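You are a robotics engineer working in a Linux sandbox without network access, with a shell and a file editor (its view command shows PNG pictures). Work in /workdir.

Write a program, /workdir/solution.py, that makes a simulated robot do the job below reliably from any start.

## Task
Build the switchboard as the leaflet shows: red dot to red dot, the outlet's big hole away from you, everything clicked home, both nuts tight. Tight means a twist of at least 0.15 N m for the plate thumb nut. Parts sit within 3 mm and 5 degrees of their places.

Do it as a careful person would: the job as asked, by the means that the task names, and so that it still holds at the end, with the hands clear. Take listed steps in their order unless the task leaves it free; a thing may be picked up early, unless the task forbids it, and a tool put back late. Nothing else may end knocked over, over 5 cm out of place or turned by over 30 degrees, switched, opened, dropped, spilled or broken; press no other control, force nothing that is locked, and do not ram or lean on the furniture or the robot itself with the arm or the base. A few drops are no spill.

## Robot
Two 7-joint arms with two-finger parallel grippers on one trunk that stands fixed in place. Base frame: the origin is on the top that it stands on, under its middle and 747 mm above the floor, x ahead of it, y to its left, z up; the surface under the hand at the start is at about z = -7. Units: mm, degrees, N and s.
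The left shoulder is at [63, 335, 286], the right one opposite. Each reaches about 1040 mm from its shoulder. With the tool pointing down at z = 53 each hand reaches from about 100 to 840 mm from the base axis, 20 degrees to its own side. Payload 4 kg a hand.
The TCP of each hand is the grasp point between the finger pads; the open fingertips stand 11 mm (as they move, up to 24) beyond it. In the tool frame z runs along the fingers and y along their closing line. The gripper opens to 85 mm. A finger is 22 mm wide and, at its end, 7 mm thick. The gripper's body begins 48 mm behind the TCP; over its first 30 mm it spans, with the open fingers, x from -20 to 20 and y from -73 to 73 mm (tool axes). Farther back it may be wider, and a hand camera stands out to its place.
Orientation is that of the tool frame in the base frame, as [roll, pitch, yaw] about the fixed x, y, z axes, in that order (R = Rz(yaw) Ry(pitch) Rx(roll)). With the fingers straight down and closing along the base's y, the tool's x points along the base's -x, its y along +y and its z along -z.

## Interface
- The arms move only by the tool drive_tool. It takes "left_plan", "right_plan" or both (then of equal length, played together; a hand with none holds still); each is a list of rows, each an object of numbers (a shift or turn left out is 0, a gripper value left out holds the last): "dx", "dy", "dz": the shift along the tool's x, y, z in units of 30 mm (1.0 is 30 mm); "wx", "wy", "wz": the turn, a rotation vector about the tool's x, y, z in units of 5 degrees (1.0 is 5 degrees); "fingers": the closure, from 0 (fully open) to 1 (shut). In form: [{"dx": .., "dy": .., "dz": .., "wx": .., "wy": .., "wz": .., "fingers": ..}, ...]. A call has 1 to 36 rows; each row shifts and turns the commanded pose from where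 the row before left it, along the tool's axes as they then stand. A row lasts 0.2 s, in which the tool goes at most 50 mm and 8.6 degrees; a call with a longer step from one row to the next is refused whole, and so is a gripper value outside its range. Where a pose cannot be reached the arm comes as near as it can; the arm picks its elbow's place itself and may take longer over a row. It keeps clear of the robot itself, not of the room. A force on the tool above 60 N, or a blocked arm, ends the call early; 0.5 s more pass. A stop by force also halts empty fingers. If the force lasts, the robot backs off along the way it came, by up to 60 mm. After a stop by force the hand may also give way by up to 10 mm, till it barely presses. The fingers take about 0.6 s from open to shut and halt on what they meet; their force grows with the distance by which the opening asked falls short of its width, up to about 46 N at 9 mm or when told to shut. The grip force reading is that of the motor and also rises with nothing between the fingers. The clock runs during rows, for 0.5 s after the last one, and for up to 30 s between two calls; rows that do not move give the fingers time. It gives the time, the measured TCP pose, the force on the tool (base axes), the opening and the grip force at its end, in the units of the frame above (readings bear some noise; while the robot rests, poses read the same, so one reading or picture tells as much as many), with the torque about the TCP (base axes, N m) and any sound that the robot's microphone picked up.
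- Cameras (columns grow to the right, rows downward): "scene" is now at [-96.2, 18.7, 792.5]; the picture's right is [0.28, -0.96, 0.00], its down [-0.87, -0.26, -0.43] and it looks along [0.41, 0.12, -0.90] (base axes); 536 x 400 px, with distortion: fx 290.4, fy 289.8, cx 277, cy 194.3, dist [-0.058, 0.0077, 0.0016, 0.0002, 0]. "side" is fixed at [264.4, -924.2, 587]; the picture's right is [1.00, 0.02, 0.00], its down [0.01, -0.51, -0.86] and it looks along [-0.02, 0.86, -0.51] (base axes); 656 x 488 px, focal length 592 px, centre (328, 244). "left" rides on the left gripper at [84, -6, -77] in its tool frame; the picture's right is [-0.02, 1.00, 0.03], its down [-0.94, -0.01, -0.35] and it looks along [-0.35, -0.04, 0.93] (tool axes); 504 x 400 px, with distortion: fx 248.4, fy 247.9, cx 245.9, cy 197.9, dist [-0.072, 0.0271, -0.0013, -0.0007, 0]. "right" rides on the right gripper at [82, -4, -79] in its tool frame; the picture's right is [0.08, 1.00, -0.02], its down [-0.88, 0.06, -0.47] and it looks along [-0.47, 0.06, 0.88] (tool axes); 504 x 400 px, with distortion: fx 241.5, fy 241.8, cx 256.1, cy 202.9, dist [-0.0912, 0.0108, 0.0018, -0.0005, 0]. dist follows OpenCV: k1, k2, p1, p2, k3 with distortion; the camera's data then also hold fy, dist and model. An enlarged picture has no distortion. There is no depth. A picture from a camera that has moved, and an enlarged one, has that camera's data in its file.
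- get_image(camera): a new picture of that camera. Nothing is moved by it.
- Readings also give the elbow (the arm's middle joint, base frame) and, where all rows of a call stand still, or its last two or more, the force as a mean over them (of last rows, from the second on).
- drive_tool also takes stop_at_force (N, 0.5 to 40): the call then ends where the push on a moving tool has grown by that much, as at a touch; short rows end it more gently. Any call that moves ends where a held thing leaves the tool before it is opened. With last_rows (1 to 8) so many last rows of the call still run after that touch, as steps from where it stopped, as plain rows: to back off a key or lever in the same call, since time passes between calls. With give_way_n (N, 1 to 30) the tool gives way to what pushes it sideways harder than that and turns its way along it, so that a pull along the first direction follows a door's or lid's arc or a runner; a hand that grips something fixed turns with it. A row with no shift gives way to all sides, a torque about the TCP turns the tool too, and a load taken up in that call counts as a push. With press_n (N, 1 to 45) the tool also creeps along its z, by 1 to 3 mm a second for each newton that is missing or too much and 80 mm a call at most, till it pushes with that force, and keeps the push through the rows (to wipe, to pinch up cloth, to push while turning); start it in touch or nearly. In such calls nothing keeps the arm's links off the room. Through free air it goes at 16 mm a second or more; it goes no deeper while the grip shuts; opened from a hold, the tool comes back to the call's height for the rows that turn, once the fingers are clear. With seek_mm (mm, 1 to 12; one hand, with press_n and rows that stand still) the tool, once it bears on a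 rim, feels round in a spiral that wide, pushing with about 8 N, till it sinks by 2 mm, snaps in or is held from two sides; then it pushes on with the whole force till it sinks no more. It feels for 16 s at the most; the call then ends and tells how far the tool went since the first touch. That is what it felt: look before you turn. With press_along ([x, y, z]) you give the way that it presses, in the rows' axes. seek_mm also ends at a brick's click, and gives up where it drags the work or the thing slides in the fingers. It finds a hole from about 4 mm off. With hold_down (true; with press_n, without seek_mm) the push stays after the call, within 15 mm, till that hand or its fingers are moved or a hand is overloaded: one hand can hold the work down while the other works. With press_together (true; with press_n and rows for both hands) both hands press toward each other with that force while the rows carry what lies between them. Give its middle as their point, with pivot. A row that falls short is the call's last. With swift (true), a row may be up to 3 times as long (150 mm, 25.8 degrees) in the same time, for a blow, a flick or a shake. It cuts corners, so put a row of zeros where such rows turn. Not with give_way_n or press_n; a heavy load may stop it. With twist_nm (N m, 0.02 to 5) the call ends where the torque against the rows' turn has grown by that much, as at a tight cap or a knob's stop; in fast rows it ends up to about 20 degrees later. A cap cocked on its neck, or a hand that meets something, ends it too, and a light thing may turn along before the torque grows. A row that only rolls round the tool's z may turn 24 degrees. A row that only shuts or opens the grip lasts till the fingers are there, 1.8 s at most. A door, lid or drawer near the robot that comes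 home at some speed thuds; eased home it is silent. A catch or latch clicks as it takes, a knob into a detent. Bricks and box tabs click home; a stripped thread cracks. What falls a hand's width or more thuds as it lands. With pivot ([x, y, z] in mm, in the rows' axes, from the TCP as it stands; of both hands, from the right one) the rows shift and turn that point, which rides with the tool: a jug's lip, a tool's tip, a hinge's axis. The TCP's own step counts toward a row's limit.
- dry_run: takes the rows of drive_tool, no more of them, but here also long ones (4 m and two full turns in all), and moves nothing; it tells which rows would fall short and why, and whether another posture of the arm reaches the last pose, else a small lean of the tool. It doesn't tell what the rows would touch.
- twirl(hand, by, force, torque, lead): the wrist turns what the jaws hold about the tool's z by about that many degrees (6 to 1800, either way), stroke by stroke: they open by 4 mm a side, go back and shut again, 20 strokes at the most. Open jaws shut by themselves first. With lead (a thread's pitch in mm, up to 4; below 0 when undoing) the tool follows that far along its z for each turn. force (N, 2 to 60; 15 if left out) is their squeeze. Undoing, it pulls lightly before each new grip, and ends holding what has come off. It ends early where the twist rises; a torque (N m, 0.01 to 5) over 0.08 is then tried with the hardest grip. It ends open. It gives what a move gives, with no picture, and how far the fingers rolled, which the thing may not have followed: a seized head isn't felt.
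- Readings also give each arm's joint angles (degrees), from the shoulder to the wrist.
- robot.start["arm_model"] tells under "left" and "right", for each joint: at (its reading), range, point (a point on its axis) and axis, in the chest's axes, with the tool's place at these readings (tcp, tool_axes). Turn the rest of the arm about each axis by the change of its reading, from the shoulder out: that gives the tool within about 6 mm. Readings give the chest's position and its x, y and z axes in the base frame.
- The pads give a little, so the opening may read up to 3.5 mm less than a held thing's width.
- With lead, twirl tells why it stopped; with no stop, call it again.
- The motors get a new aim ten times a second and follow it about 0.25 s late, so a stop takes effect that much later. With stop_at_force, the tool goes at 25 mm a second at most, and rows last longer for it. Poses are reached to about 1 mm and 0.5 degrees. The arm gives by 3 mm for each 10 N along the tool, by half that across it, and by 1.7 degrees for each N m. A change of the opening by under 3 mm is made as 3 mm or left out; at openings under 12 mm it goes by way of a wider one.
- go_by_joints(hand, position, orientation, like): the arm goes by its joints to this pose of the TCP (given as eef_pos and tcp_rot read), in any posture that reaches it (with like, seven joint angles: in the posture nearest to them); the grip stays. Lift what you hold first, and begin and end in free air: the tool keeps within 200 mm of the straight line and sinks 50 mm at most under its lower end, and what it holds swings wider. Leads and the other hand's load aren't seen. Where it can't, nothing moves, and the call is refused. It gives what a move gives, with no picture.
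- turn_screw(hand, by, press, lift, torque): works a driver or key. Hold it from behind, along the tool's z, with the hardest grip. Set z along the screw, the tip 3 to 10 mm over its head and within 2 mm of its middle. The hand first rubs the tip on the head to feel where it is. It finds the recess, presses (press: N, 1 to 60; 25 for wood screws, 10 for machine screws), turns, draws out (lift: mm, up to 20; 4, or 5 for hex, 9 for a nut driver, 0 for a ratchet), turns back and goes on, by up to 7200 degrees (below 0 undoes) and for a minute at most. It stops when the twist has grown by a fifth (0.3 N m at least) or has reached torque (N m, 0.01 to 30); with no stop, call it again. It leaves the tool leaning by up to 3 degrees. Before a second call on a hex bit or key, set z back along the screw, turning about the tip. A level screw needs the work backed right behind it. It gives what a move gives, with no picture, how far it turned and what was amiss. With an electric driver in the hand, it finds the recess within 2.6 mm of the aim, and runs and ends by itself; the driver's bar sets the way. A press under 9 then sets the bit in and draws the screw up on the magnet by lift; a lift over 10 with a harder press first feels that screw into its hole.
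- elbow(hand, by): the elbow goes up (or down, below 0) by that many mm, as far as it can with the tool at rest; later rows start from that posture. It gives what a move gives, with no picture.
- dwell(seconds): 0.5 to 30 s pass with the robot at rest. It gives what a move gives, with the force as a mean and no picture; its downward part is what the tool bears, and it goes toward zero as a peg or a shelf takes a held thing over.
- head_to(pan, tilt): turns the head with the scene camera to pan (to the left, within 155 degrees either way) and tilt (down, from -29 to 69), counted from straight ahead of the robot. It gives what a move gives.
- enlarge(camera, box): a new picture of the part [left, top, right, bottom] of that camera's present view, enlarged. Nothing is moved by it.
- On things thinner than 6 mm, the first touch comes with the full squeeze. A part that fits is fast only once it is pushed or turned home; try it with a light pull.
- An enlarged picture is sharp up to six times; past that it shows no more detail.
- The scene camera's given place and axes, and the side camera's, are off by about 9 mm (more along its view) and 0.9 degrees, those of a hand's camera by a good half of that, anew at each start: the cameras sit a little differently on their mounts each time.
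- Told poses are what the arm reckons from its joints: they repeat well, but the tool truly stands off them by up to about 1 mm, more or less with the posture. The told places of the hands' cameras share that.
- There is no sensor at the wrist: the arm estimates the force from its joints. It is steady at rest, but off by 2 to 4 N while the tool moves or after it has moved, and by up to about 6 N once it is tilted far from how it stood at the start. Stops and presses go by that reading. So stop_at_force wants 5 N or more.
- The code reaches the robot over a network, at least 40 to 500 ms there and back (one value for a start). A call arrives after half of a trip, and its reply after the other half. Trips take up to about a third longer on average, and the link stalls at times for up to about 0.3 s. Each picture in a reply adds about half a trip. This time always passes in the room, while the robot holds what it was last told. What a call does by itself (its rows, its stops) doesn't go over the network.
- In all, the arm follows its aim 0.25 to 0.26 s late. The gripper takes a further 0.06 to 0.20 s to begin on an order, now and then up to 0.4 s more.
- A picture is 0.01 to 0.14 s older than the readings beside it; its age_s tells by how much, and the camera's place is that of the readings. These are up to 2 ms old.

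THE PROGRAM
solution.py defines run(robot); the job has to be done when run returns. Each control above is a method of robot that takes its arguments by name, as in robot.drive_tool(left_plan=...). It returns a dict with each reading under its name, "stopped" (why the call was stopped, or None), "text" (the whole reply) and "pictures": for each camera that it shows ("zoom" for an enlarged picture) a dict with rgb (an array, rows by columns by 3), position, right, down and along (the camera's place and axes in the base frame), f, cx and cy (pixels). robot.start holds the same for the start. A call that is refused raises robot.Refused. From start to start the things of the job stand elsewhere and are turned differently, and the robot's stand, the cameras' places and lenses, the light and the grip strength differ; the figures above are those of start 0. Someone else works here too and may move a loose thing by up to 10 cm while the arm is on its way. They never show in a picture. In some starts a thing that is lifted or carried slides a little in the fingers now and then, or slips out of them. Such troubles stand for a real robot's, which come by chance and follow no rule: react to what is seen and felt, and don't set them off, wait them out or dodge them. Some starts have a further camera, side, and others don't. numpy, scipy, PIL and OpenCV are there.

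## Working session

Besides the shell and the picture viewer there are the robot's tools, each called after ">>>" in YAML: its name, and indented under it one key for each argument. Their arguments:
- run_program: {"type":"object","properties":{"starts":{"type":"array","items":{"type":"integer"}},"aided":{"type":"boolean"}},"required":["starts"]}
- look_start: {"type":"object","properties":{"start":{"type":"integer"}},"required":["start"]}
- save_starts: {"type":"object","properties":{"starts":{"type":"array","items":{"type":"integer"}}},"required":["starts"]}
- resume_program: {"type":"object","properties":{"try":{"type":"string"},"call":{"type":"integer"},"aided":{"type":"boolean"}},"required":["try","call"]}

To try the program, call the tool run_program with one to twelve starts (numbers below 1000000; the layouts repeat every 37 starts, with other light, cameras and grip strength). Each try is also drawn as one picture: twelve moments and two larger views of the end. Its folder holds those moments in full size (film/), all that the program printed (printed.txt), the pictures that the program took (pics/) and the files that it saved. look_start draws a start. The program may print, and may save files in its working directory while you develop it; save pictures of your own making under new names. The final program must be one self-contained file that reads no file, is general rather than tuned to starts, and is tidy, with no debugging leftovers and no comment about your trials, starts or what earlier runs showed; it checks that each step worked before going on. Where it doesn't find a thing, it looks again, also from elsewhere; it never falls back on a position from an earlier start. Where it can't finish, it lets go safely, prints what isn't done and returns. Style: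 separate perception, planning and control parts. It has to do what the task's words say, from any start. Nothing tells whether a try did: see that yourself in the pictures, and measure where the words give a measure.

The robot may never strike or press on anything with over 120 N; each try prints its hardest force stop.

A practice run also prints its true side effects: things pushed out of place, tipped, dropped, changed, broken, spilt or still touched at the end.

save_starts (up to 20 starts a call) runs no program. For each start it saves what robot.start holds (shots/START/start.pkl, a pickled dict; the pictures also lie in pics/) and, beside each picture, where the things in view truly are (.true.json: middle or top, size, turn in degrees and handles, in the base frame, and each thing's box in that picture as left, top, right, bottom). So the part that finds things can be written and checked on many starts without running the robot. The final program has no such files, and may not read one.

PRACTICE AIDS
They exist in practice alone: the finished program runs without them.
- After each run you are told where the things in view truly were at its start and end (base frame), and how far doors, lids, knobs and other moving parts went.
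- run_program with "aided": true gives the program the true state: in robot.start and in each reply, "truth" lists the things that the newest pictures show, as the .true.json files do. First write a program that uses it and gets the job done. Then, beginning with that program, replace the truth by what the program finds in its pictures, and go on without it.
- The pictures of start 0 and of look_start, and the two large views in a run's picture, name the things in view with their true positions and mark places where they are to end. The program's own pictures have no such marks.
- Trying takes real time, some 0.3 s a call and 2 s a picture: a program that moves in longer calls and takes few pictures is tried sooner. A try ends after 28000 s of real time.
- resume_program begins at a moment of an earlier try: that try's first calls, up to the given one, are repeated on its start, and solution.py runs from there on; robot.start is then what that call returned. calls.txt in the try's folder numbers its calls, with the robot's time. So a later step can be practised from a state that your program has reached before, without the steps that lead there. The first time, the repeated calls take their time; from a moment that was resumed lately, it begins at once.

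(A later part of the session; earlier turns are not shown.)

```bash
cd /workdir && ls && cat mk.sh && wc -l src/*.py
```

```text
__pycache__
dev
mk.sh
pics
runs
shots
solution.py
src
start0
tmp
#!/bin/bash
# offline library and development solution
cd /workdir
( cat src/[a-z]_*.py; echo; echo "def log(*a): print('   ',*a)"; echo "def check(s): return ''" ) > tmp/lib.py
cat src/[a-z]_*.py dev/rec.py "$@" > solution.py
python -m pyflakes solution.py 2>/dev/null | grep -v "^solution.py:.*_" ; python -m py_compile solution.py
   117 src/a_head.py
   233 src/b_solid.py
   132 src/c_view.py
    78 src/d_calib.py
   134 src/e_fit.py
   163 src/f_survey.py
   229 src/g_recognise.py
   110 src/h_scene.py
    74 src/k_kin.py
   142 src/l_room.py
   225 src/n_plan.py
   187 src/p_arm.py
   226 src/q_look.py
   236 src/r_handle.py
    37 src/s_job.py
  2323 total
```

```bash
cd /workdir && cat src/a_head.py src/b_solid.py src/c_view.py
```

```text
"""Builds the modular switchboard with two arms.

Layout of this file: geometry helpers, the shapes of the parts, perception,
planning, control, and last the job itself. Units are mm, degrees and N.
"""
import collections
import contextlib
import functools
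import itertools

import cv2
import numpy as np
from scipy import ndimage
from scipy.optimize import least_squares
from scipy.spatial import ConvexHull
from scipy.spatial.transform import Rotation

HANDS = ("left", "right")
UP = np.array([0.0, 0.0, 1.0])


class Trouble(Exception):
    """A step didn't work."""


class NoView(Trouble):
    """No camera can be brought to see a place."""


# =============================================================================
# Geometry helpers. A pose is a 4 x 4 matrix.
# =============================================================================

def shift(x=0.0, y=0.0, z=0.0):
    pose = np.eye(4)
    pose[:3, 3] = x, y, z
    return pose


def turn(x=0.0, y=0.0, z=0.0):
    """Pose of a rotation vector."""
    pose = np.eye(4)
    pose[:3, :3] = cv2.Rodrigues(np.radians([x, y, z], dtype=float))[0]
    return pose


def poses_of(rotations, points=0.0):
    """A stack of poses."""
    poses = np.tile(np.eye(4), (len(rotations), 1, 1))
    poses[:, :3, :3], poses[:, :3, 3] = rotations.as_matrix(), points
    return poses


def turns(vectors, points=0.0):
    return poses_of(Rotation.from_rotvec(vectors, degrees=True), points)


def turn_of(pose):
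    """Rotation vector of a pose."""
    return Rotation.from_matrix(pose[..., :3, :3]).as_rotvec(degrees=True)


def inverse(pose):
    return np.linalg.inv(pose)


def apply(pose, points):
    """Points moved by a pose, or by each of a stack of poses."""
    if pose.ndim == 2:
        return np.asarray(points, float) @ pose[:3, :3].T + pose[:3, 3]
    return points @ pose[:, :3, :3].transpose(0, 2, 1) + pose[:, None, :3, 3]


def norm(vectors):
    return np.linalg.norm(vectors, axis=-1)


def unit(vectors):
    return vectors / np.maximum(norm(vectors), 1e-9)[..., None]


def wrap(angle, period=360.0):
    return (angle + period / 2) % period - period / 2


def heading(vector):
    return np.degrees(np.arctan2(vector[1], vector[0]))


def angle_between(a, b):
    return np.degrees(np.arccos(np.clip(np.sum(unit(a) * unit(b), axis=-1), -1, 1)))


def gap(a, b):
    """Distance and angle between two poses."""
    return norm(a[:3, 3] - b[:3, 3]), norm(turn_of(inverse(a) @ b))


def blend(a, b, share):
    """The pose that share of the way from a to b."""
    pose = a @ turn(*(turn_of(inverse(a) @ b) * share))
    pose[:3, 3] = a[:3, 3] + (b[:3, 3] - a[:3, 3]) * share
    return pose


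def subdivide(poses, step, angle):
    """A path through the poses in steps no longer than given."""
    path = [poses[0]]
    for before, after in zip(poses, poses[1:]):
        count = int(max(np.divide(gap(before, after), (step, angle)))) + 1
        path += [blend(before, after, k / count) for k in range(1, count + 1)]
    return path


def pointing_down(point, azimuth, lean=0.0):
    """Tool pose with the camera's side toward azimuth; a lean above 0 raises that side."""
    return shift(*point) @ turn(z=azimuth) @ turn(x=180) @ turn(y=lean)


# =============================================================================
# Shapes
# =============================================================================

class Solid:
    """A convex piece of one colour. Edges are rounded by `fillet`; `creases` are sharp edges."""

    def __init__(self, corners, colour, fillet=0.0, creases=()):
        self.corners = np.asarray(corners, float)
        self.colour, self.fillet, self.creases = colour, fillet, list(creases)
        self.core = self.corners - fillet * np.sign(self.corners - self.corners.mean(axis=0))

    def planes(self):
        return np.unique(ConvexHull(self.corners).equations.round(5), axis=0)

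    def hit(self, eye, rays):
        """Distance along each ray to the solid (inf for a miss) and the face's normal."""
        slope = rays @ self.planes[:, :3].T
        reach = -(self.planes[:, :3] @ eye + self.planes[:, 3]) / np.where(slope == 0, 1e-12, slope)
        entry = np.where(slope < 0, reach, -np.inf)
        near, far = entry.max(axis=1), np.where(slope >= 0, reach, np.inf).min(axis=1)
        return np.where((near < far) & (near > 0), near, np.inf), self.planes[entry.argmax(axis=1), :3]

    def moved(self, pose):
        return Solid(apply(pose, self.corners), self.colour, self.fillet, self.creases)

    def scaled(self, scale):
        return Solid(self.corners * scale, self.colour, self.fillet * scale, self.creases)


def block(x, y, z, colour, fillet=0.0, sharp=False):
    """A box; each extent is a (low, high) pair or a width about zero."""
    spans = [(-s / 2, s / 2) if np.isscalar(s) else s for s in (x, y, z)]
    creases = [(1, 3), (5, 7), (1, 5), (3, 7)] if sharp else ()
    return Solid(list(itertools.product(*spans)), colour, fillet, creases)


def turned(profile, colour, x=0.0, y=0.0):
    """A round piece from its (diameter, height) pairs."""
    angles = np.linspace(0, 2 * np.pi, 24, endpoint=False)
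    return Solid([(x + d / 2 * np.cos(a), y + d / 2 * np.sin(a), z) for d, z in profile for a in angles], colour)


def spot(diameter, x, y, z, colour):
    return turned([(diameter, z - 0.05), (diameter, z + 0.05)], colour, x, y)


def skin(solids, spacing):
    """Points on the corners, edges and faces of solids, about that far apart."""
    points = [solid.corners for solid in solids]
    for solid in solids:
        for triangle in solid.corners[ConvexHull(solid.corners).simplices]:
            count = int(np.ceil(norm(triangle - np.roll(triangle, 1, axis=0)).max() / spacing * 1.5))
            shares = np.array([(i, j, count - i - j) for i in range(count + 1) for j in range(count + 1 - i)])
            points.append(shares[np.argsort(shares.min(axis=1))] @ triangle / count)
    points = np.vstack(points)
    return points[np.unique(np.rint(points / spacing), axis=0, return_index=True)[1]]


def tip_reach(width):
    """How far the fingertips stand beyond the TCP at this opening."""
    return np.sqrt(56.0 ** 2 - (width / 2 - 6.5) ** 2) - 31.9


@functools.cache
def finger_shape(width, slack=0.0):
    """Pads, their backs, and two pairs of knuckles, in the tool frame."""
    tip, half = tip_reach(width), width / 2
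    return [block(depth + 2 * slack, sorted((side * (half + inner - slack), side * (half + outer + slack))),
                  (tip - back - slack, tip - front + slack), "dark")
            for depth, inner, outer, front, back in ((22, 0, 7, 0, 37), (15, 7, 13, 7, 42),
                                                     (39, 1, 14, 36, 50), (39, 0, 32, 42, 64))
            for side in (-1, 1)]


@functools.cache
def hand_points(width):
    """Points of the fingers, and of the rest of the hand with its camera, in the tool frame."""
    fingers = finger_shape(width)
    body = [block(40, 112 + width / 2.5, (-85, -48), "dark"), turned([(70, -84), (88, -98), (90, -165)], "dark"),
            block((-47, -20), 34, (-118, -80), "dark"), block((30, 72), 92, (-160, -135), "dark"),
            Solid([(x, y, z) for y in (-18, 18) for x, z in ((40, -108), (66, -75), (92, -64), (102, -90))], "dark")]
    return skin(fingers[:4], 5.0), skin(fingers[4:] + body, 13.0)


def trunk_shape():
    """The robot's fixed parts: the head's post and the arms' columns."""
    solids = [turned([(110, -12), (102, 8), (102, 48)], "robot"), block(76, 66, (48, 92), "robot"),
              block((-120, 56), 64, (92, 114), "robot")]
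    for z in range(110, 780, 60):
        solids.append(block((2 - z / 4 - 12, 2 - z / 4 + 46), 42, (z, z + 60), "robot"))
    for y in (-330, 330):
        solids.append(block((4, 116), (y - 56, y + 56), (-12, 2), "robot"))
        solids += [turned([(96, z), (96, z + 55)], "robot", 60, y) for z in range(0, 330, 55)]
    return solids


def frame_shape(outer, window, z, colour):
    """Four bars round a window; both are given as (length, width)."""
    solids = []
    for side in (-0.5, 0.5):
        solids.append(block(sorted((side * window[0], side * outer[0])), outer[1], z, colour, sharp=True))
        solids.append(block(window[0], sorted((side * window[1], side * outer[1])), z, colour, sharp=True))
    return solids


TRUNK = trunk_shape()
SHOULDERS = [turned([(130, z), (130, z + 60)], "robot", 60, y) for y in (-330, 330) for z in (220, 280)]
PITCH, STUD_X, LETTERING_Y = 23.71, 169.4, -51.0
DOT_X = {"box": 195.7, "grid": 153.4}
SHEET, HEAD, BOX_HEIGHT, BOARD_HEIGHT = 8.06, 14.1, 34.3, 11.8

# The leaflet: the modules from the red dot on, with their places in pitches, and all steps in their order.
ROW = [("fuse", -5.5), ("indicator", -4.5), ("outlet", -3), *(("switch", k - 1.5) for k in range(5)),
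       ("bell push", 3.5), ("regulator", 5)]
Step = collections.namedtuple("Step", "name base x z clicks")
STEPS = [Step("grid", "box", 0, 0, False),
         *(Step(name, "grid", place * PITCH, SHEET, True) for name, place in ROW),
         Step("plate", "grid", 0, SHEET, False),
         Step("cap", "grid", 5 * PITCH, SHEET + HEAD, True),
         Step("carrier", "grid", -5.5 * PITCH, SHEET + HEAD + 12.1, True),
         Step("nut", "box", -STUD_X, 2 * SHEET, False),
         Step("nut", "box", STUD_X, 2 * SHEET, False)]


class Kind:
    """A sort of part. Its z points up when it is fitted, and its origin lies on its seat.

    grip: the block by which it is held. lowest: how far down the fingertips may be as it is fitted.
    entry: how far it sinks into its place. turns: the turns about z that leave it the same; None if round.
    """

    def __init__(self, name, scale, solids, grip, lowest, entry, turns):
        self.name, self.scale, self.lowest, self.entry, self.turns = name, scale, lowest, entry * scale, turns
        self.solids = [solid.scaled(scale) for solid in solids]
        self.corners = np.vstack([solid.corners for solid in self.solids])
        self.middle = (self.corners.min(axis=0) + self.corners.max(axis=0)) / 2
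        self.size = np.ptp(self.corners, axis=0)
        self.grip_middle = grip.corners.mean(axis=0) * scale
        self.grip_size = np.ptp(grip.corners, axis=0) * scale
        self.long = self.size[0] > 200
        self.in_row = any(name == module for module, _ in ROW)

    def skin(self):
        return skin(self.solids, 9.0)

    def specks(self):
        """Points strewn evenly over the outside: places, normals times area, and colours."""
        faces = [(solid.corners[corners], plane[:3], solid.colour) for solid in self.solids
                 for hull in [ConvexHull(solid.corners)] for corners, plane in zip(hull.simplices, hull.equations)]
        triangles, normals, colours = map(np.array, zip(*faces))
        sides = triangles[:, 1:] - triangles[:, :1]
        areas = np.cumsum(norm(np.cross(sides[:, 0], sides[:, 1])) / 2)
        count = 3000 if self.long else 800
        draws = np.outer(np.arange(1, count + 1), [0.8191725, 0.6710436, 0.5497005]) % 1
        face = np.searchsorted(areas, draws[:, 0] * areas[-1])
        shares = np.where(draws[:, 1:].sum(axis=1, keepdims=True) > 1, 1 - draws[:, 1:], draws[:, 1:])
        points = triangles[face, 0] + np.einsum("ni,nij->nj", shares, sides[face])
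        outside = np.all([np.any((points + 0.04 * normals[face]) @ solid.planes[:, :3].T + solid.planes[:, 3] > 0, 1)
                          for solid in self.solids], axis=0)
        return points[outside], normals[face][outside] * areas[-1] / count, colours[face][outside]


class Part:
    """One thing of the kit and where it is."""

    def __init__(self, kind, pose, fitted=False):
        self.kind, self.pose, self.fitted = kind, pose, fitted

    @property
    def middle(self):
        return apply(self.pose, self.kind.middle)

    @property
    def corners(self):
        return apply(self.pose, self.kind.corners)


def make_kinds(scale):
    """The kit's parts at a given scale."""
    kinds = {}

    def add(name, *shape):
        kinds[name] = Kind(name, scale, *shape)

    def module(name, units, face, turns):
        head = block(units * PITCH - 0.6, 40.3, (0, HEAD), "white", 0.8)
        body = block(units * PITCH - 4.5, 34.1, (-16.1, 0), "dark", 0.8)
        add(name, [body, head, *face], head, 3, 16.1, turns)

    def rocker(colour):
        return Solid([(x, y, HEAD + z) for x in (-8.8, 8.8) for y, z in ((-11.2, 0), (16.4, 0), (15.9, 4.4))], colour)

    module("fuse", 1, [block(18.7, 34.9, (HEAD, 19.15), "dark"), block(5, 22, (19, 19.2), "pocket")], (0, 180))
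    module("indicator", 1, [block(16, 24, (HEAD - 1, 17.1), "red", 0.8)], (0, 180))
    module("outlet", 2, [spot(7, 0, 9.1, HEAD, "dark"), *(spot(5.2, x, -7, HEAD, "dark") for x in (-9.6, 9.6))], (0,))
    module("switch", 1, [rocker("white")], (0,))
    module("bell push", 1, [rocker("blue")], (0,))
    module("regulator", 2, [turned([(6, HEAD), (6, 22.6), (4, 24.6)], "steel")], (0, 180))

    holes = [spot(7.4, x, 0, SHEET, "hole") for x in (-STUD_X, STUD_X)]
    bars = [block((k * PITCH - 1.7, k * PITCH + 1.7), 35, (0, SHEET), "grey", sharp=True)
            for k in (-5, -4, -2, -1, 0, 1, 2, 3, 4)]
    grid = frame_shape((369, 56.4), (281.2, 35), (0, SHEET), "grey") + bars
    add("grid", [*grid, *holes, spot(8.8, -DOT_X["grid"], 0, SHEET, "red")],
        block(369, 56.4, (0, SHEET), ""), 1.5, 23.5, (0,))
    plate = frame_shape((369, 60.5), (285, 41.9), (0, SHEET), "wood")
    add("plate", plate + holes, block(369, 60.5, (0, SHEET), ""), 1.5, 19.5, (0, 180))

    head = block(14.8, 30.8, (0, 9.7), "green", 1.2)
    carrier = [block(12, 28.2, (-12.1, 0), "green", 0.6), head]
    add("carrier", carrier, head, -1, 5.1, (0, 180))
    cap = [turned([(26.8, 0), (26.8, 11.8)], "dark"), turned([(24.7, 11.8), (24.7, 15.4), (23.2, 16.3)], "dark"),
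           spot(8, 0, 0, 0, "hole")]
    add("cap", cap, block(26.7, 26.7, (0, 12), ""), 2.5, 10.5, None)
    nut = [turned([(21, 4), (22.6, 5), (22.6, 14.9), (20.2, 16)], "mirror"), spot(20.3, 0, 0, 16.1, "steel"),
           turned([(17, 0.1), (17, 4)], "mirror"), spot(16.8, 0, 0, 0.1, "steel"),
           spot(6.55, 0, 0, 0, "hole"), spot(6.55, 0, 0, 16.2, "hole")]
    add("nut", nut, block(22.2, 22.2, (4, 16), ""), 4, 7.4, None)

    floor = -BOX_HEIGHT
    board = block(413.2, 124.9, (floor - BOARD_HEIGHT, floor), "wood", sharp=True)
    box = [board, block(294.6, 47, (floor, floor + 2), "cream"), spot(8.8, -DOT_X["box"], 0, floor, "red"),
           block(12 * PITCH, (-58.5, -34.5), (floor, floor + 0.1), "print"),
           *frame_shape((369, 60.5), (294.6, 47), (floor, 0), "cream"),
           *(turned([(5.8, 0), (5.8, 22), (4, 23.5)], "brass", x) for x in (-STUD_X, STUD_X))]
    add("box", box, board, 0, 0, (0,))
    return kinds


# =============================================================================
# Perception
# =============================================================================

def fill_hull(image, pixels, value):
    corners = np.rint(np.clip(pixels, -9999, 9999) * 16).astype(np.int32)
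    cv2.fillConvexPoly(image, cv2.convexHull(corners), value, shift=4)


class View:
    """One picture with its camera. `others` are the known things about, as (pose, solids)."""

    def __init__(self, picture, joints=None, palette=None):
        self.rgb, self.joints, self.palette = picture["rgb"], joints, palette
        self.told = shift(*picture["position"])
        axes = np.array([picture["right"], picture["down"], picture["along"]]).T
        self.told[:3, :3] = Rotation.from_matrix(axes).as_matrix()
        self.pose = self.told
        self.focal = np.array([picture["f"], picture.get("fy", picture["f"])], float)
        self.centre = np.array([picture["cx"], picture["cy"]], float) - 0.5
        self.dist = picture.get("dist")
        self.size = np.array(self.rgb.shape[1::-1])
        self.clear = np.ones(self.rgb.shape[:2], bool)
        self.others = []

    @property
    def eye(self):
        return self.pose[:3, 3]

    def colours(self):
        return Colours(self)

    def opponent(self):
        """The picture as brightness and two colour differences."""
        smooth = cv2.GaussianBlur(self.rgb.astype(np.float32), (0, 0), 1.0)
        return cv2.transform(smooth, np.array([[1 / 3] * 3, [-1.2, 0, 1.2], [-0.6, 1.2, -0.6]]))

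    def forget(self):
        """Frees the memory of the colours, which can be worked out again."""
        vars(self).pop("colours", None)

    def depth(self, points):
        return (np.asarray(points, float) - self.eye) @ self.pose[:3, 2]

    def project(self, points):
        local = (np.asarray(points, float) - self.eye) @ self.pose[:3, :3]
        flat = local[..., :2] / np.maximum(local[..., 2:], 1.0)
        if self.dist is not None:
            r2 = np.minimum(np.sum(flat ** 2, axis=-1, keepdims=True), 2.5)
            flat = flat * (1 + self.dist[0] * r2 + self.dist[1] * r2 ** 2)
        return flat * self.focal + self.centre

    def rays(self, pixels):
        flat = (np.asarray(pixels, float) - self.centre) / self.focal
        return unit(np.concatenate([flat, np.ones_like(flat[..., :1])], -1) @ self.pose[:3, :3].T)

    def on_level(self, pixels, z):
        """The points at height z that these pixels show."""
        rays = self.rays(pixels)
        return self.eye + rays * ((z - self.eye[2]) / np.minimum(rays[..., 2:], -1e-3))

    def cover(self, pose, solids):
        """Marks what these solids hide as not to be looked at."""
        covered = np.zeros(self.clear.shape, np.uint8)
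        for solid in solids:
            corners = apply(pose, solid.corners)
            if self.depth(corners).min() > 5:
                fill_hull(covered, self.project(corners), 1)
        self.clear &= covered == 0

    def shows(self, pixels, border=0.0):
        """Which pixels lie in the picture and aren't covered by the robot."""
        inside = np.all((pixels >= border) & (pixels <= self.size - 1 - border), axis=-1)
        return inside & self.pick(self.clear, pixels)

    def pick(self, image, pixels):
        index = np.clip(np.rint(pixels), 0, self.size - 1).astype(int)
        return image[index[..., 1], index[..., 0]]

    @staticmethod
    def sample(image, pixels):
        """Interpolates an image at a 2-D array of pixels."""
        pixels = np.clip(pixels, -9999, 9999).astype(np.float32)
        return cv2.remap(image, pixels[..., 0], pixels[..., 1], cv2.INTER_LINEAR,
                         borderMode=cv2.BORDER_REPLICATE)


def level_grid(pose, x_range, y_range, step):
    """Points of a pose's x-y plane, as an array of rows along x by columns along y."""
    x, y = np.meshgrid(np.arange(*x_range, step), np.arange(*y_range, step), indexing="ij")
    return apply(pose, np.stack([x, y, np.zeros_like(x)], -1))


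def tint(rgb):
    """Brightness, blueness and greenness of a picture, all logarithmic."""
    return cv2.transform(np.log(rgb.astype(np.float32) + 4), np.array([[1 / 3] * 3, [-1, 0, 1], [-0.5, 1, -0.5]]))


def ramp(values, zero, one):
    return np.clip((values - zero) / (one - zero), 0, 1)


class Palette:
    """How a camera shows the table top and plain grey, which it sees on the arms' columns."""

    def __init__(self, views):
        def tints(points):
            return np.vstack([view.pick(tint(cv2.blur(view.rgb, (3, 3))), pixels[view.shows(pixels, 2)])
                              for view in views for pixels in [view.project(points)]])

        columns = list(itertools.product((45, 60, 75), (-345, -330, -315, 315, 330, 345), range(50, 200, 10)))
        self.grey = np.median(tints(columns), axis=0) * np.float32([0, 1, 1])
        top = tints(level_grid(np.eye(4), (0, 450), (-450, 450), 8).reshape(-1, 3)) - self.grey
        self.table = np.median(top[top[:, 1] > np.percentile(top[:, 1], 70) / 2], axis=0)


class Colours:
    """What the pixels of a view look like; `table` and `wood` are shares from 0 to 1."""

    def __init__(self, view):
        smooth = cv2.GaussianBlur(view.rgb.astype(np.float32), (0, 0), 1.0)
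        level, self.blue, self.green = cv2.split(tint(smooth) - view.palette.grey)
        usual_level, table_blue, table_green = view.palette.table
        hue = ramp(self.blue, 0.4 * table_blue, 0.65 * table_blue) * ramp(np.abs(self.green - table_green), 0.14, 0.08)
        sure = (hue > 0.99) & view.clear
        self.light = level - (np.median(level[sure]) if sure.sum() > 2000 else usual_level)
        self.table = hue * ramp(self.light, -1.5, -1.1) * ramp(self.blue, table_blue + 0.3, table_blue + 0.15)
        self.wood = ramp(self.blue, -0.15, -0.3) * ramp(np.abs(self.green + 0.03), 0.3, 0.2)
```

```bash
cd /workdir && cat src/d_calib.py src/e_fit.py src/f_survey.py
```

```text
def match_patch(image, patch, near, reach):
    """Sub-pixel corner (row, column) of a patch in an image, and how well it matches."""
    low = np.maximum(np.rint(near).astype(int) - reach, 0)
    window = image[low[0]:low[0] + patch.shape[0] + 2 * reach, low[1]:low[1] + patch.shape[1] + 2 * reach]
    if np.any(np.array(window.shape) < np.array(patch.shape) + 2):
        return near, 0.0
    score = cv2.matchTemplate(window, patch, cv2.TM_CCOEFF_NORMED)
    row, col = np.add(np.unravel_index(score[1:-1, 1:-1].argmax(), score[1:-1, 1:-1].shape), 1)
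    offset = [peak_offset(*score[row - 1:row + 2, col]), peak_offset(*score[row, col - 1:col + 2])]
    return low + [row, col] + offset, score[row, col]


def peak_offset(before, peak, after):
    return np.clip(0.5 * (before - after) / np.minimum(before - 2 * peak + after, -1e-9), -0.5, 0.5)


def track_lettering(views, label):
    """Pixels of the same bits of the label's lettering in each view (NaN where not seen)."""
    step, side = 0.25, 48
    grid = level_grid(label, (-85, 85), (-55, 55), step)
    inks = []
    for view in views:
        pixels = view.project(grid)
        plan = view.sample(view.rgb.astype(np.float32).mean(axis=2), pixels)
        ink = cv2.morphologyEx(plan, cv2.MORPH_BLACKHAT, np.ones((13, 13), np.uint8))
        ink -= cv2.morphologyEx(ink, cv2.MORPH_OPEN, np.ones((45, 1), np.uint8))
        inks.append(cv2.GaussianBlur(ink * view.shows(pixels, 3), (0, 0), 1.2))
    inked = cv2.boxFilter(inks[0], -1, (side, 8 * side))[len(grid) // 2]
    start = np.array([len(grid) // 2 - 4 * side, np.argmax(inked[side:-side]) + side // 2])
    strip = inks[0][start[0]:start[0] + 8 * side, start[1]:start[1] + side]
    tracks = np.full((len(views), 8, 2), np.nan)
    for i, (view, ink) in enumerate(zip(views, inks)):
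        found, _ = match_patch(ink, strip, start, 80)
        for k in range(8):
            corner, score = match_patch(ink, strip[k * side:(k + 1) * side], found + [k * side, 0], 10)
            if score > 0.8:
                middle = grid[0, 0] + label[:3, :2] @ (corner + (side - 1) / 2) * step
                tracks[i, k] = view.project(middle)
    return tracks


class Calibration:
    """How an arm's camera mount and the zeros of its joints differ from what is told."""

    SPREAD = np.array([5.0] * 3 + [0.5] * 3 + [0.1] * 7)

    def __init__(self, model, values=np.zeros(13)):
        self.model, self.zeros = model, values[6:13]
        self.mount = shift(*values[:3]) @ turn(*values[3:6])

    def bias(self, postures):
        """The moves that take the tool from its told poses to its true ones."""
        return self.model.forward(postures + self.zeros) @ inverse(self.model.forward(postures))

    def correct(self, views):
        for view, bias in zip(views, self.bias(np.array([view.joints for view in views]))):
            view.pose = bias @ view.told @ self.mount


def calibrate(model, views, label):
    """A calibration from views of the label, with the label's height and the remaining error in mm."""
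    def misfit(values):
        Calibration(model, values).correct(views)
        points = np.array([view.on_level(track, values[13]) for view, track in zip(views, tracks)])
        middle = np.nansum(points, axis=0) / np.maximum(seen.sum(axis=0), 1)[:, None]
        return np.append(np.nan_to_num(points - middle)[..., :2], 0.25 * values[:13] / Calibration.SPREAD)

    values = np.append(np.zeros(13), label[2, 3])
    for _ in range(2):
        Calibration(model, values).correct(views)
        tracks = track_lettering(views, shift(z=values[13] - label[2, 3]) @ label)
        seen = np.isfinite(tracks[..., 0])
        values = least_squares(misfit, values, loss="soft_l1", f_scale=0.4, x_scale=[*Calibration.SPREAD, 5]).x
    errors = norm(misfit(values)[:-13].reshape(len(views), -1, 2))[seen]
    enough = np.sum(seen.sum(axis=1) >= 3) >= 9
    return Calibration(model, values), values[13], np.percentile(errors, 85) if enough else np.inf


def first_hits(view, scene, pixels):
    """Colour, distance and face normal of what a scene of (pose, solids) shows at these pixels."""
    rays = view.rays(pixels)
    colour = np.full(len(rays), "table", dtype="U8")
    distance, normal = np.full(len(rays), np.inf), np.zeros_like(rays)
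    for pose, solids in scene:
        eye, local = apply(inverse(pose), view.eye), rays @ pose[:3, :3]
        for solid in solids:
            corners = view.project(apply(pose, solid.corners))
            near = np.flatnonzero(np.all((pixels >= corners.min(axis=0)) & (pixels <= corners.max(axis=0)), axis=1))
            if len(near):
                reach, face = solid.hit(eye, local[near])
                nearer = reach < distance[near]
                hits = near[nearer]
                colour[hits], distance[hits], normal[hits] = solid.colour, reach[nearer], face[nearer] @ pose[:3, :3].T
    return colour, distance, normal


class Outline:
    """Points along the edges that a shape shows in a view, and where the picture has them."""

    SPACING = 7.0

    def __init__(self, view, pose, solids):
        self.view = view
        rows = []
        for index, solid in enumerate(solids):
            world = apply(pose, solid.core)
            pixels, depths = view.project(world), view.depth(world)
            if depths.min() < 5:
                continue
            hull = cv2.convexHull(pixels.astype(np.float32), returnPoints=False)[:, 0]
            edges = {tuple(sorted(pair)) for pair in zip(hull, np.roll(hull, 1))} | set(solid.creases)
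            for a, b in edges:
                count = min(int(norm(pixels[b] - pixels[a]) / self.SPACING + 0.75), 400)
                share = (np.arange(count) + 0.5) / max(count, 1)
                share = share * depths[a] / (share * depths[a] + (1 - share) * depths[b])
                normal = unit((pixels[b] - pixels[a])[::-1] * [1, -1])
                normal *= 1 if normal @ (pixels[a] - pixels.mean(axis=0)) >= 0 else -1
                points = solid.core[a] + share[:, None] * (solid.core[b] - solid.core[a])
                rows.append(np.column_stack([points, np.tile([*normal, solid.fillet, index, a, b], (count, 1)), share]))
        self.rows = np.vstack(rows) if rows else np.zeros((0, 10))
        self.keep(view.shows(self.pixels(pose), 4))
        self.keep(self._visible(pose, solids))
        self.found = self.pixels(pose)
        self.weight = np.zeros(len(self.rows))

    def keep(self, which):
        self.rows = self.rows[which]

    def pixel_size(self, pose, scale=1.0):
        return self.view.depth(apply(pose, self.rows[:, :3] * scale)) / self.view.focal[0]

    def pixels(self, pose, scale=1.0):
        rounding = self.rows[:, 5] * scale / self.pixel_size(pose, scale)
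        return self.view.project(apply(pose, self.rows[:, :3] * scale)) + self.rows[:, 3:5] * rounding[:, None]

    def _visible(self, pose, solids):
        """Edges that nothing hides and that part two colours or two differently lit faces."""
        scene = [(pose, solids)] + self.view.others
        pixels, normals = self.pixels(pose), self.rows[:, 3:5]
        own = norm(apply(pose, self.rows[:, :3]) - self.view.eye)
        own_colour = np.array([solid.colour for solid in solids])[self.rows[:, 6].astype(int)]
        inside = 1.5 + 1.8 * (own_colour == "mirror") / self.pixel_size(pose)
        beyond = 1.5 + 0.45 * self.rows[:, 5] / self.pixel_size(pose)
        colour, distance, face = (np.split(values, 2) for values in first_hits(
            self.view, scene, np.vstack([pixels - inside[:, None] * normals, pixels + beyond[:, None] * normals])))
        sharp = np.array([bool(solid.creases) for solid in solids])[self.rows[:, 6].astype(int)]
        unhidden = (colour[0] == own_colour) & (np.maximum(*distance) > own - 2.5)
        return unhidden & ((colour[0] != colour[1]) | (sharp & (np.sum(face[0] * face[1], axis=1) < 0.5)))

    def search(self, pose, reach):
        """Looks across each edge, up to reach mm away, for the strongest step in colour."""
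        if not len(self.rows):
            return
        pixels, normals = self.pixels(pose), self.rows[:, 3:5]
        span = int(max(reach / np.median(self.pixel_size(pose)), 3.0)) + 2
        offsets = np.arange(-span, span + 1.0)
        across = pixels[:, None] + normals[:, None] * offsets[:, None]
        along = (normals[:, ::-1] * [1, -1])[:, None]
        profile = np.mean([self.view.sample(self.view.opponent, across + k * along) for k in (-3, -1, 1, 3)], axis=0)
        step = norm(profile[:, 2:] - profile[:, :-2])
        contrast = step / np.sqrt(profile[:, 1:-1, 0] + 20)
        peak = (step[:, 1:-1] >= step[:, :-2]) & (step[:, 1:-1] >= step[:, 2:])
        merit = peak * np.minimum(contrast[:, 1:-1], 1.5) * (1 - 0.6 * (offsets[2:-2] / span) ** 2)
        rows, best = np.arange(len(step)), merit.argmax(axis=1) + 1
        fine = peak_offset(step[rows, best - 1], step[rows, best], step[rows, best + 1])
        self.found = pixels + normals * (offsets[best + 1] + fine)[:, None]
        self.weight = np.clip((merit.max(axis=1) - 0.2) / 0.6, 0, 1)

    def errors(self, pose, scale=1.0):
        """Distance in mm of each edge point from where it was found."""
        return np.sum((self.pixels(pose, scale) - self.found) * self.rows[:, 3:5], axis=1) * self.pixel_size(pose, scale)


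class Fit:
    """A pose fitted to pictures; `support` is the share of the edges that they confirm."""

    def __init__(self, views, solids, pose, slack, reaches=(3.0, 1.5, 0.8), frame=None, scale_slack=0.0):
        """slack: how far (mm, degrees) the pose may shift along and turn about the axes of frame."""
        frame = shift(*pose[:3, 3]) if frame is None else frame
        within = inverse(frame) @ pose
        slack = np.append(slack, scale_slack)
        free = np.flatnonzero(slack)
        values = np.zeros(7)

        def pose_of(v):
            return frame @ shift(*v[:3]) @ turn(*v[3:6]) @ within

        def errors(v):
            return np.concatenate([o.errors(pose_of(v), (1 + v[6]) / drawn) for o in outlines])

        for reach in reaches:
            drawn = 1 + values[6]
            shape = [solid.scaled(drawn) for solid in solids] if values[6] else solids
            outlines = [Outline(view, pose_of(values), shape) for view in views]
            for outline in outlines:
                outline.search(pose_of(values), reach)
            weight = np.concatenate([outline.weight for outline in outlines])
            size = np.concatenate([outline.pixel_size(pose_of(values)) for outline in outlines])
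            start, error = values.copy(), errors(values)
            jacobian = np.column_stack([(errors(values + 1e-3 * np.eye(7)[i]) - error) / 1e-3 for i in free])
            for tolerance in np.geomspace(reach / 2, reach / 5, 8):
                left = error + jacobian @ (values - start)[free]
                trust = weight / (1 + (left / np.maximum(tolerance, 0.7 * size)) ** 2) ** 2 / (0.5 + 2 * size) ** 2
                normal = jacobian.T @ (jacobian * trust[:, None]) + np.diag(slack[free] ** -2.0)
                values[free] -= np.linalg.solve(normal, jacobian.T @ (trust * left) + values[free] / slack[free] ** 2)
        self.pose, self.scale = pose_of(values), 1 + values[6]
        self.outlines = outlines
        confirmed = (np.abs(errors(values)) < 0.25 + 1.2 * size) & (weight > 0.15)
        self.count = int(confirmed.sum())
        self.support = self.count / max(len(confirmed), 20)


class Plan:
    """The table as seen from above, put together from several views."""

    CELL = 2.0
    CORNER = np.float32([-300, -1150])
    SHAPE = (680, 1150)
    BANDS = [np.s_[row:row + 40] for row in range(0, 680, 40)]

    def __init__(self, views, level):
        self.level = level
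        shares = self.blend(views, self.points(level + 12), lambda view: [view.colours.table, view.colours.wood, 1])
        self.table, self.wood, self.other = shares[0], shares[1], shares[2] - shares[0] - shares[1]
        self.bare = self._bare(views)
        self.top = self.footprint(self.points()[largest_piece(self.bare)][::7])

    @classmethod
    def cells(cls, points):
        """Row and column of points."""
        return (np.asarray(points)[..., :2] - cls.CORNER) / cls.CELL

    @classmethod
    def at(cls, layer, points):
        """What a layer holds under points."""
        cells = np.clip(cls.cells(points) + 0.5, 0, np.subtract(cls.SHAPE, 1)).astype(int)
        return layer[cells[..., 0], cells[..., 1]]

    @classmethod
    def points(cls, z=0.0):
        x, y = np.indices(cls.SHAPE, np.float32) * cls.CELL + cls.CORNER[:, None, None]
        return np.dstack([x, y, np.full_like(x, z)])

    @classmethod
    def footprint(cls, points):
        mask = np.zeros(cls.SHAPE, np.uint8)
        fill_hull(mask, cls.cells(points)[:, ::-1], 1)
        return mask > 0

    @classmethod
    def depth_in(cls, mask):
        """How many mm each cell lies inside a mask."""
        return cv2.distanceTransform(mask.astype(np.uint8), cv2.DIST_L2, 5) * cls.CELL

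    @classmethod
    def grown(cls, mask, by):
        """A mask grown by so many mm, or shrunk if that is below 0."""
        return cls.depth_in(~mask) <= by if by > 0 else cls.depth_in(mask) > -by

    @classmethod
    def blend(cls, views, points, layers_of):
        """What layers of the views show at these points, trusting steep views most; 0 where unseen."""
        sums = None
        for view in views:
            clear = view.clear.astype(np.float32)
            image = np.dstack([layer * clear for layer in layers_of(view)] + [clear])
            sums = np.zeros((*cls.SHAPE, image.shape[2]), np.float32) if sums is None else sums
            for rows in cls.BANDS:
                pixels = view.project(points[rows])
                weight = view.shows(pixels, 1) * unit(view.eye - points[rows])[..., 2] ** 8
                sums[rows] += view.sample(image, pixels) * weight[..., None]
            view.forget()
        *totals, trust = cv2.split(sums)
        return [np.where(trust > 0.02, total / (trust + 1e-9), 0) for total in totals]

    def _bare(self, views):
        """Where any view shows the bare table."""
        points = self.points(self.level)
        seen = np.zeros(self.SHAPE, bool)
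        for view in views:
            table = ndimage.binary_erosion(view.colours.table > 0.7, np.ones((2, 2)))
            for rows in self.BANDS:
                pixels, steep = view.project(points[rows]), unit(view.eye - points[rows])[..., 2] > 0.45
                seen[rows] |= view.pick(table, pixels) & view.shows(pixels, 1) & steep
            view.forget()
        return self.grown(self.grown(seen, -4), 4)

    def locate(self, kind, taken=()):
        """How well a long thing's top view matches at best, and its pose there, at height 0."""
        free = self.top.copy()
        for part in taken:
            free &= ~self.footprint(part.corners)
        layers = [cv2.pyrDown(layer * free) for layer in (self.table, self.wood, self.other)]
        half = int(kind.size[0] / self.CELL / 4) + 8
        best = (-np.inf, None)
        for yaw in np.arange(-180.0, 0.0, 1.5):
            drawing = np.zeros((4 * half + 1,) * 2, np.uint8)
            for solid in kind.solids:
                cells = apply(turn(z=yaw), solid.corners)[:, 1::-1] / self.CELL + 2 * half
                fill_hull(drawing, cells, 1 if solid.colour == "wood" else 2)
            solid, around = drawing > 0, self.grown(drawing > 0, 14) & (drawing == 0)
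            patterns = [around / around.sum(), (drawing == 1) / solid.sum(), (drawing == 2) / solid.sum()]
            score = sum(cv2.filter2D(layer, -1, 4 * cv2.pyrDown(pattern), borderType=cv2.BORDER_CONSTANT)
                        for layer, pattern in zip(layers, patterns)) - 1
            if score.max() > best[0]:
                cell = np.unravel_index(score.argmax(), score.shape)
                best = (score.max(), shift(*(self.CORNER + 2 * self.CELL * np.array(cell))) @ turn(z=yaw))
        return best

    def furniture(self, known):
        """Heights of what isn't of the kit: rests, leaflet, clutter, the wall and the robot's trunk."""
        explained = ~self.grown(self.top, -15)
        for corners in [part.corners for part in known] + [solid.corners for solid in TRUNK]:
            explained |= self.footprint(corners)
        explained = self.grown(explained, 5)
        x = self.points()[..., 0]
        beyond = self.depth_in(~self.top)
        wall = (beyond > 0) & (x > x[self.top].max() - 200)
        heights = np.where(wall, 700, np.clip(2 * (beyond - 100), 0, 250)).astype(np.float32)
        heights[(self.wood > 0.4) & ~explained] = 11
        bulky = self.grown(self.grown(~self.bare & ~explained & (x > 200), -30), 45) & ~self.bare
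        pieces, count = ndimage.label(bulky & ~explained)
        for piece in range(1, count + 1):
            heights = np.maximum(heights, self._bulk_heights(self.points()[pieces == piece]))
        return stand_on(heights + np.float32(self.level), np.eye(4), TRUNK)

    def _bulk_heights(self, points):
        """A wide thing is taken to slope up from its front edge, like the leaflet; a small one is a lump."""
        area = self.grown(self.footprint(points), 6)
        if np.ptp(points[:, 1]) < 250:
            return area * np.float32(100 if len(points) > 700 else 0)
        normals = np.array([turn(z=angle)[:3, 0] for angle in range(-50, 51)])
        reach = points @ normals.T
        front = np.percentile(reach, 0.5, axis=0)
        best = np.argmax(np.sum(reach < front + 10, axis=0))
        return (area * np.clip(1.6 * (self.points() @ normals[best] - front[best] + 10), 0, 280)).astype(np.float32)


def largest_piece(mask):
    pieces, _ = ndimage.label(mask)
    return pieces == np.argmax(np.bincount(pieces.ravel())[1:]) + 1


def stand_on(heights, pose, solids):
    """Raises a plan of heights to the tops of these solids."""
    for solid in solids:
        corners = apply(pose, solid.corners)
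        cells = Plan.cells(corners)
        low = np.maximum(cells.min(axis=0).astype(int), 0)
        high = np.maximum(cells.max(axis=0).astype(int) + 2, 0)
        patch = heights[low[0]:high[0], low[1]:high[1]]
        if patch.size:
            tops = np.full(patch.shape, -np.inf, np.float32)
            fill_hull(tops, (cells - low)[:, ::-1], float(corners[:, 2].max()))
            np.maximum(patch, tops, out=patch)
    return heights


def red_dot_first(views, part):
    """A long part's pose, turned so that its red dot lies where its shape has it."""
    dot = next(solid for solid in part.kind.solids if solid.colour == "red").corners.mean(axis=0)
    ring = np.array([turn(z=angle)[:3, 0] for angle in range(0, 360, 30)])

    def redness(pose):
        steps = []
        for view in views:
            pixels = view.project(apply(pose, dot + np.array([2.0, 7.0])[:, None, None] * ring))
            if view.shows(pixels, 1).all():
                inner, outer = np.median(view.sample(view.colours.green + view.colours.blue / 2, pixels), axis=1)
                steps.append(outer - inner)
        return np.percentile(steps, 75) if steps else 0.1

    return max((part.pose, part.pose @ turn(z=180)), key=redness)
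```

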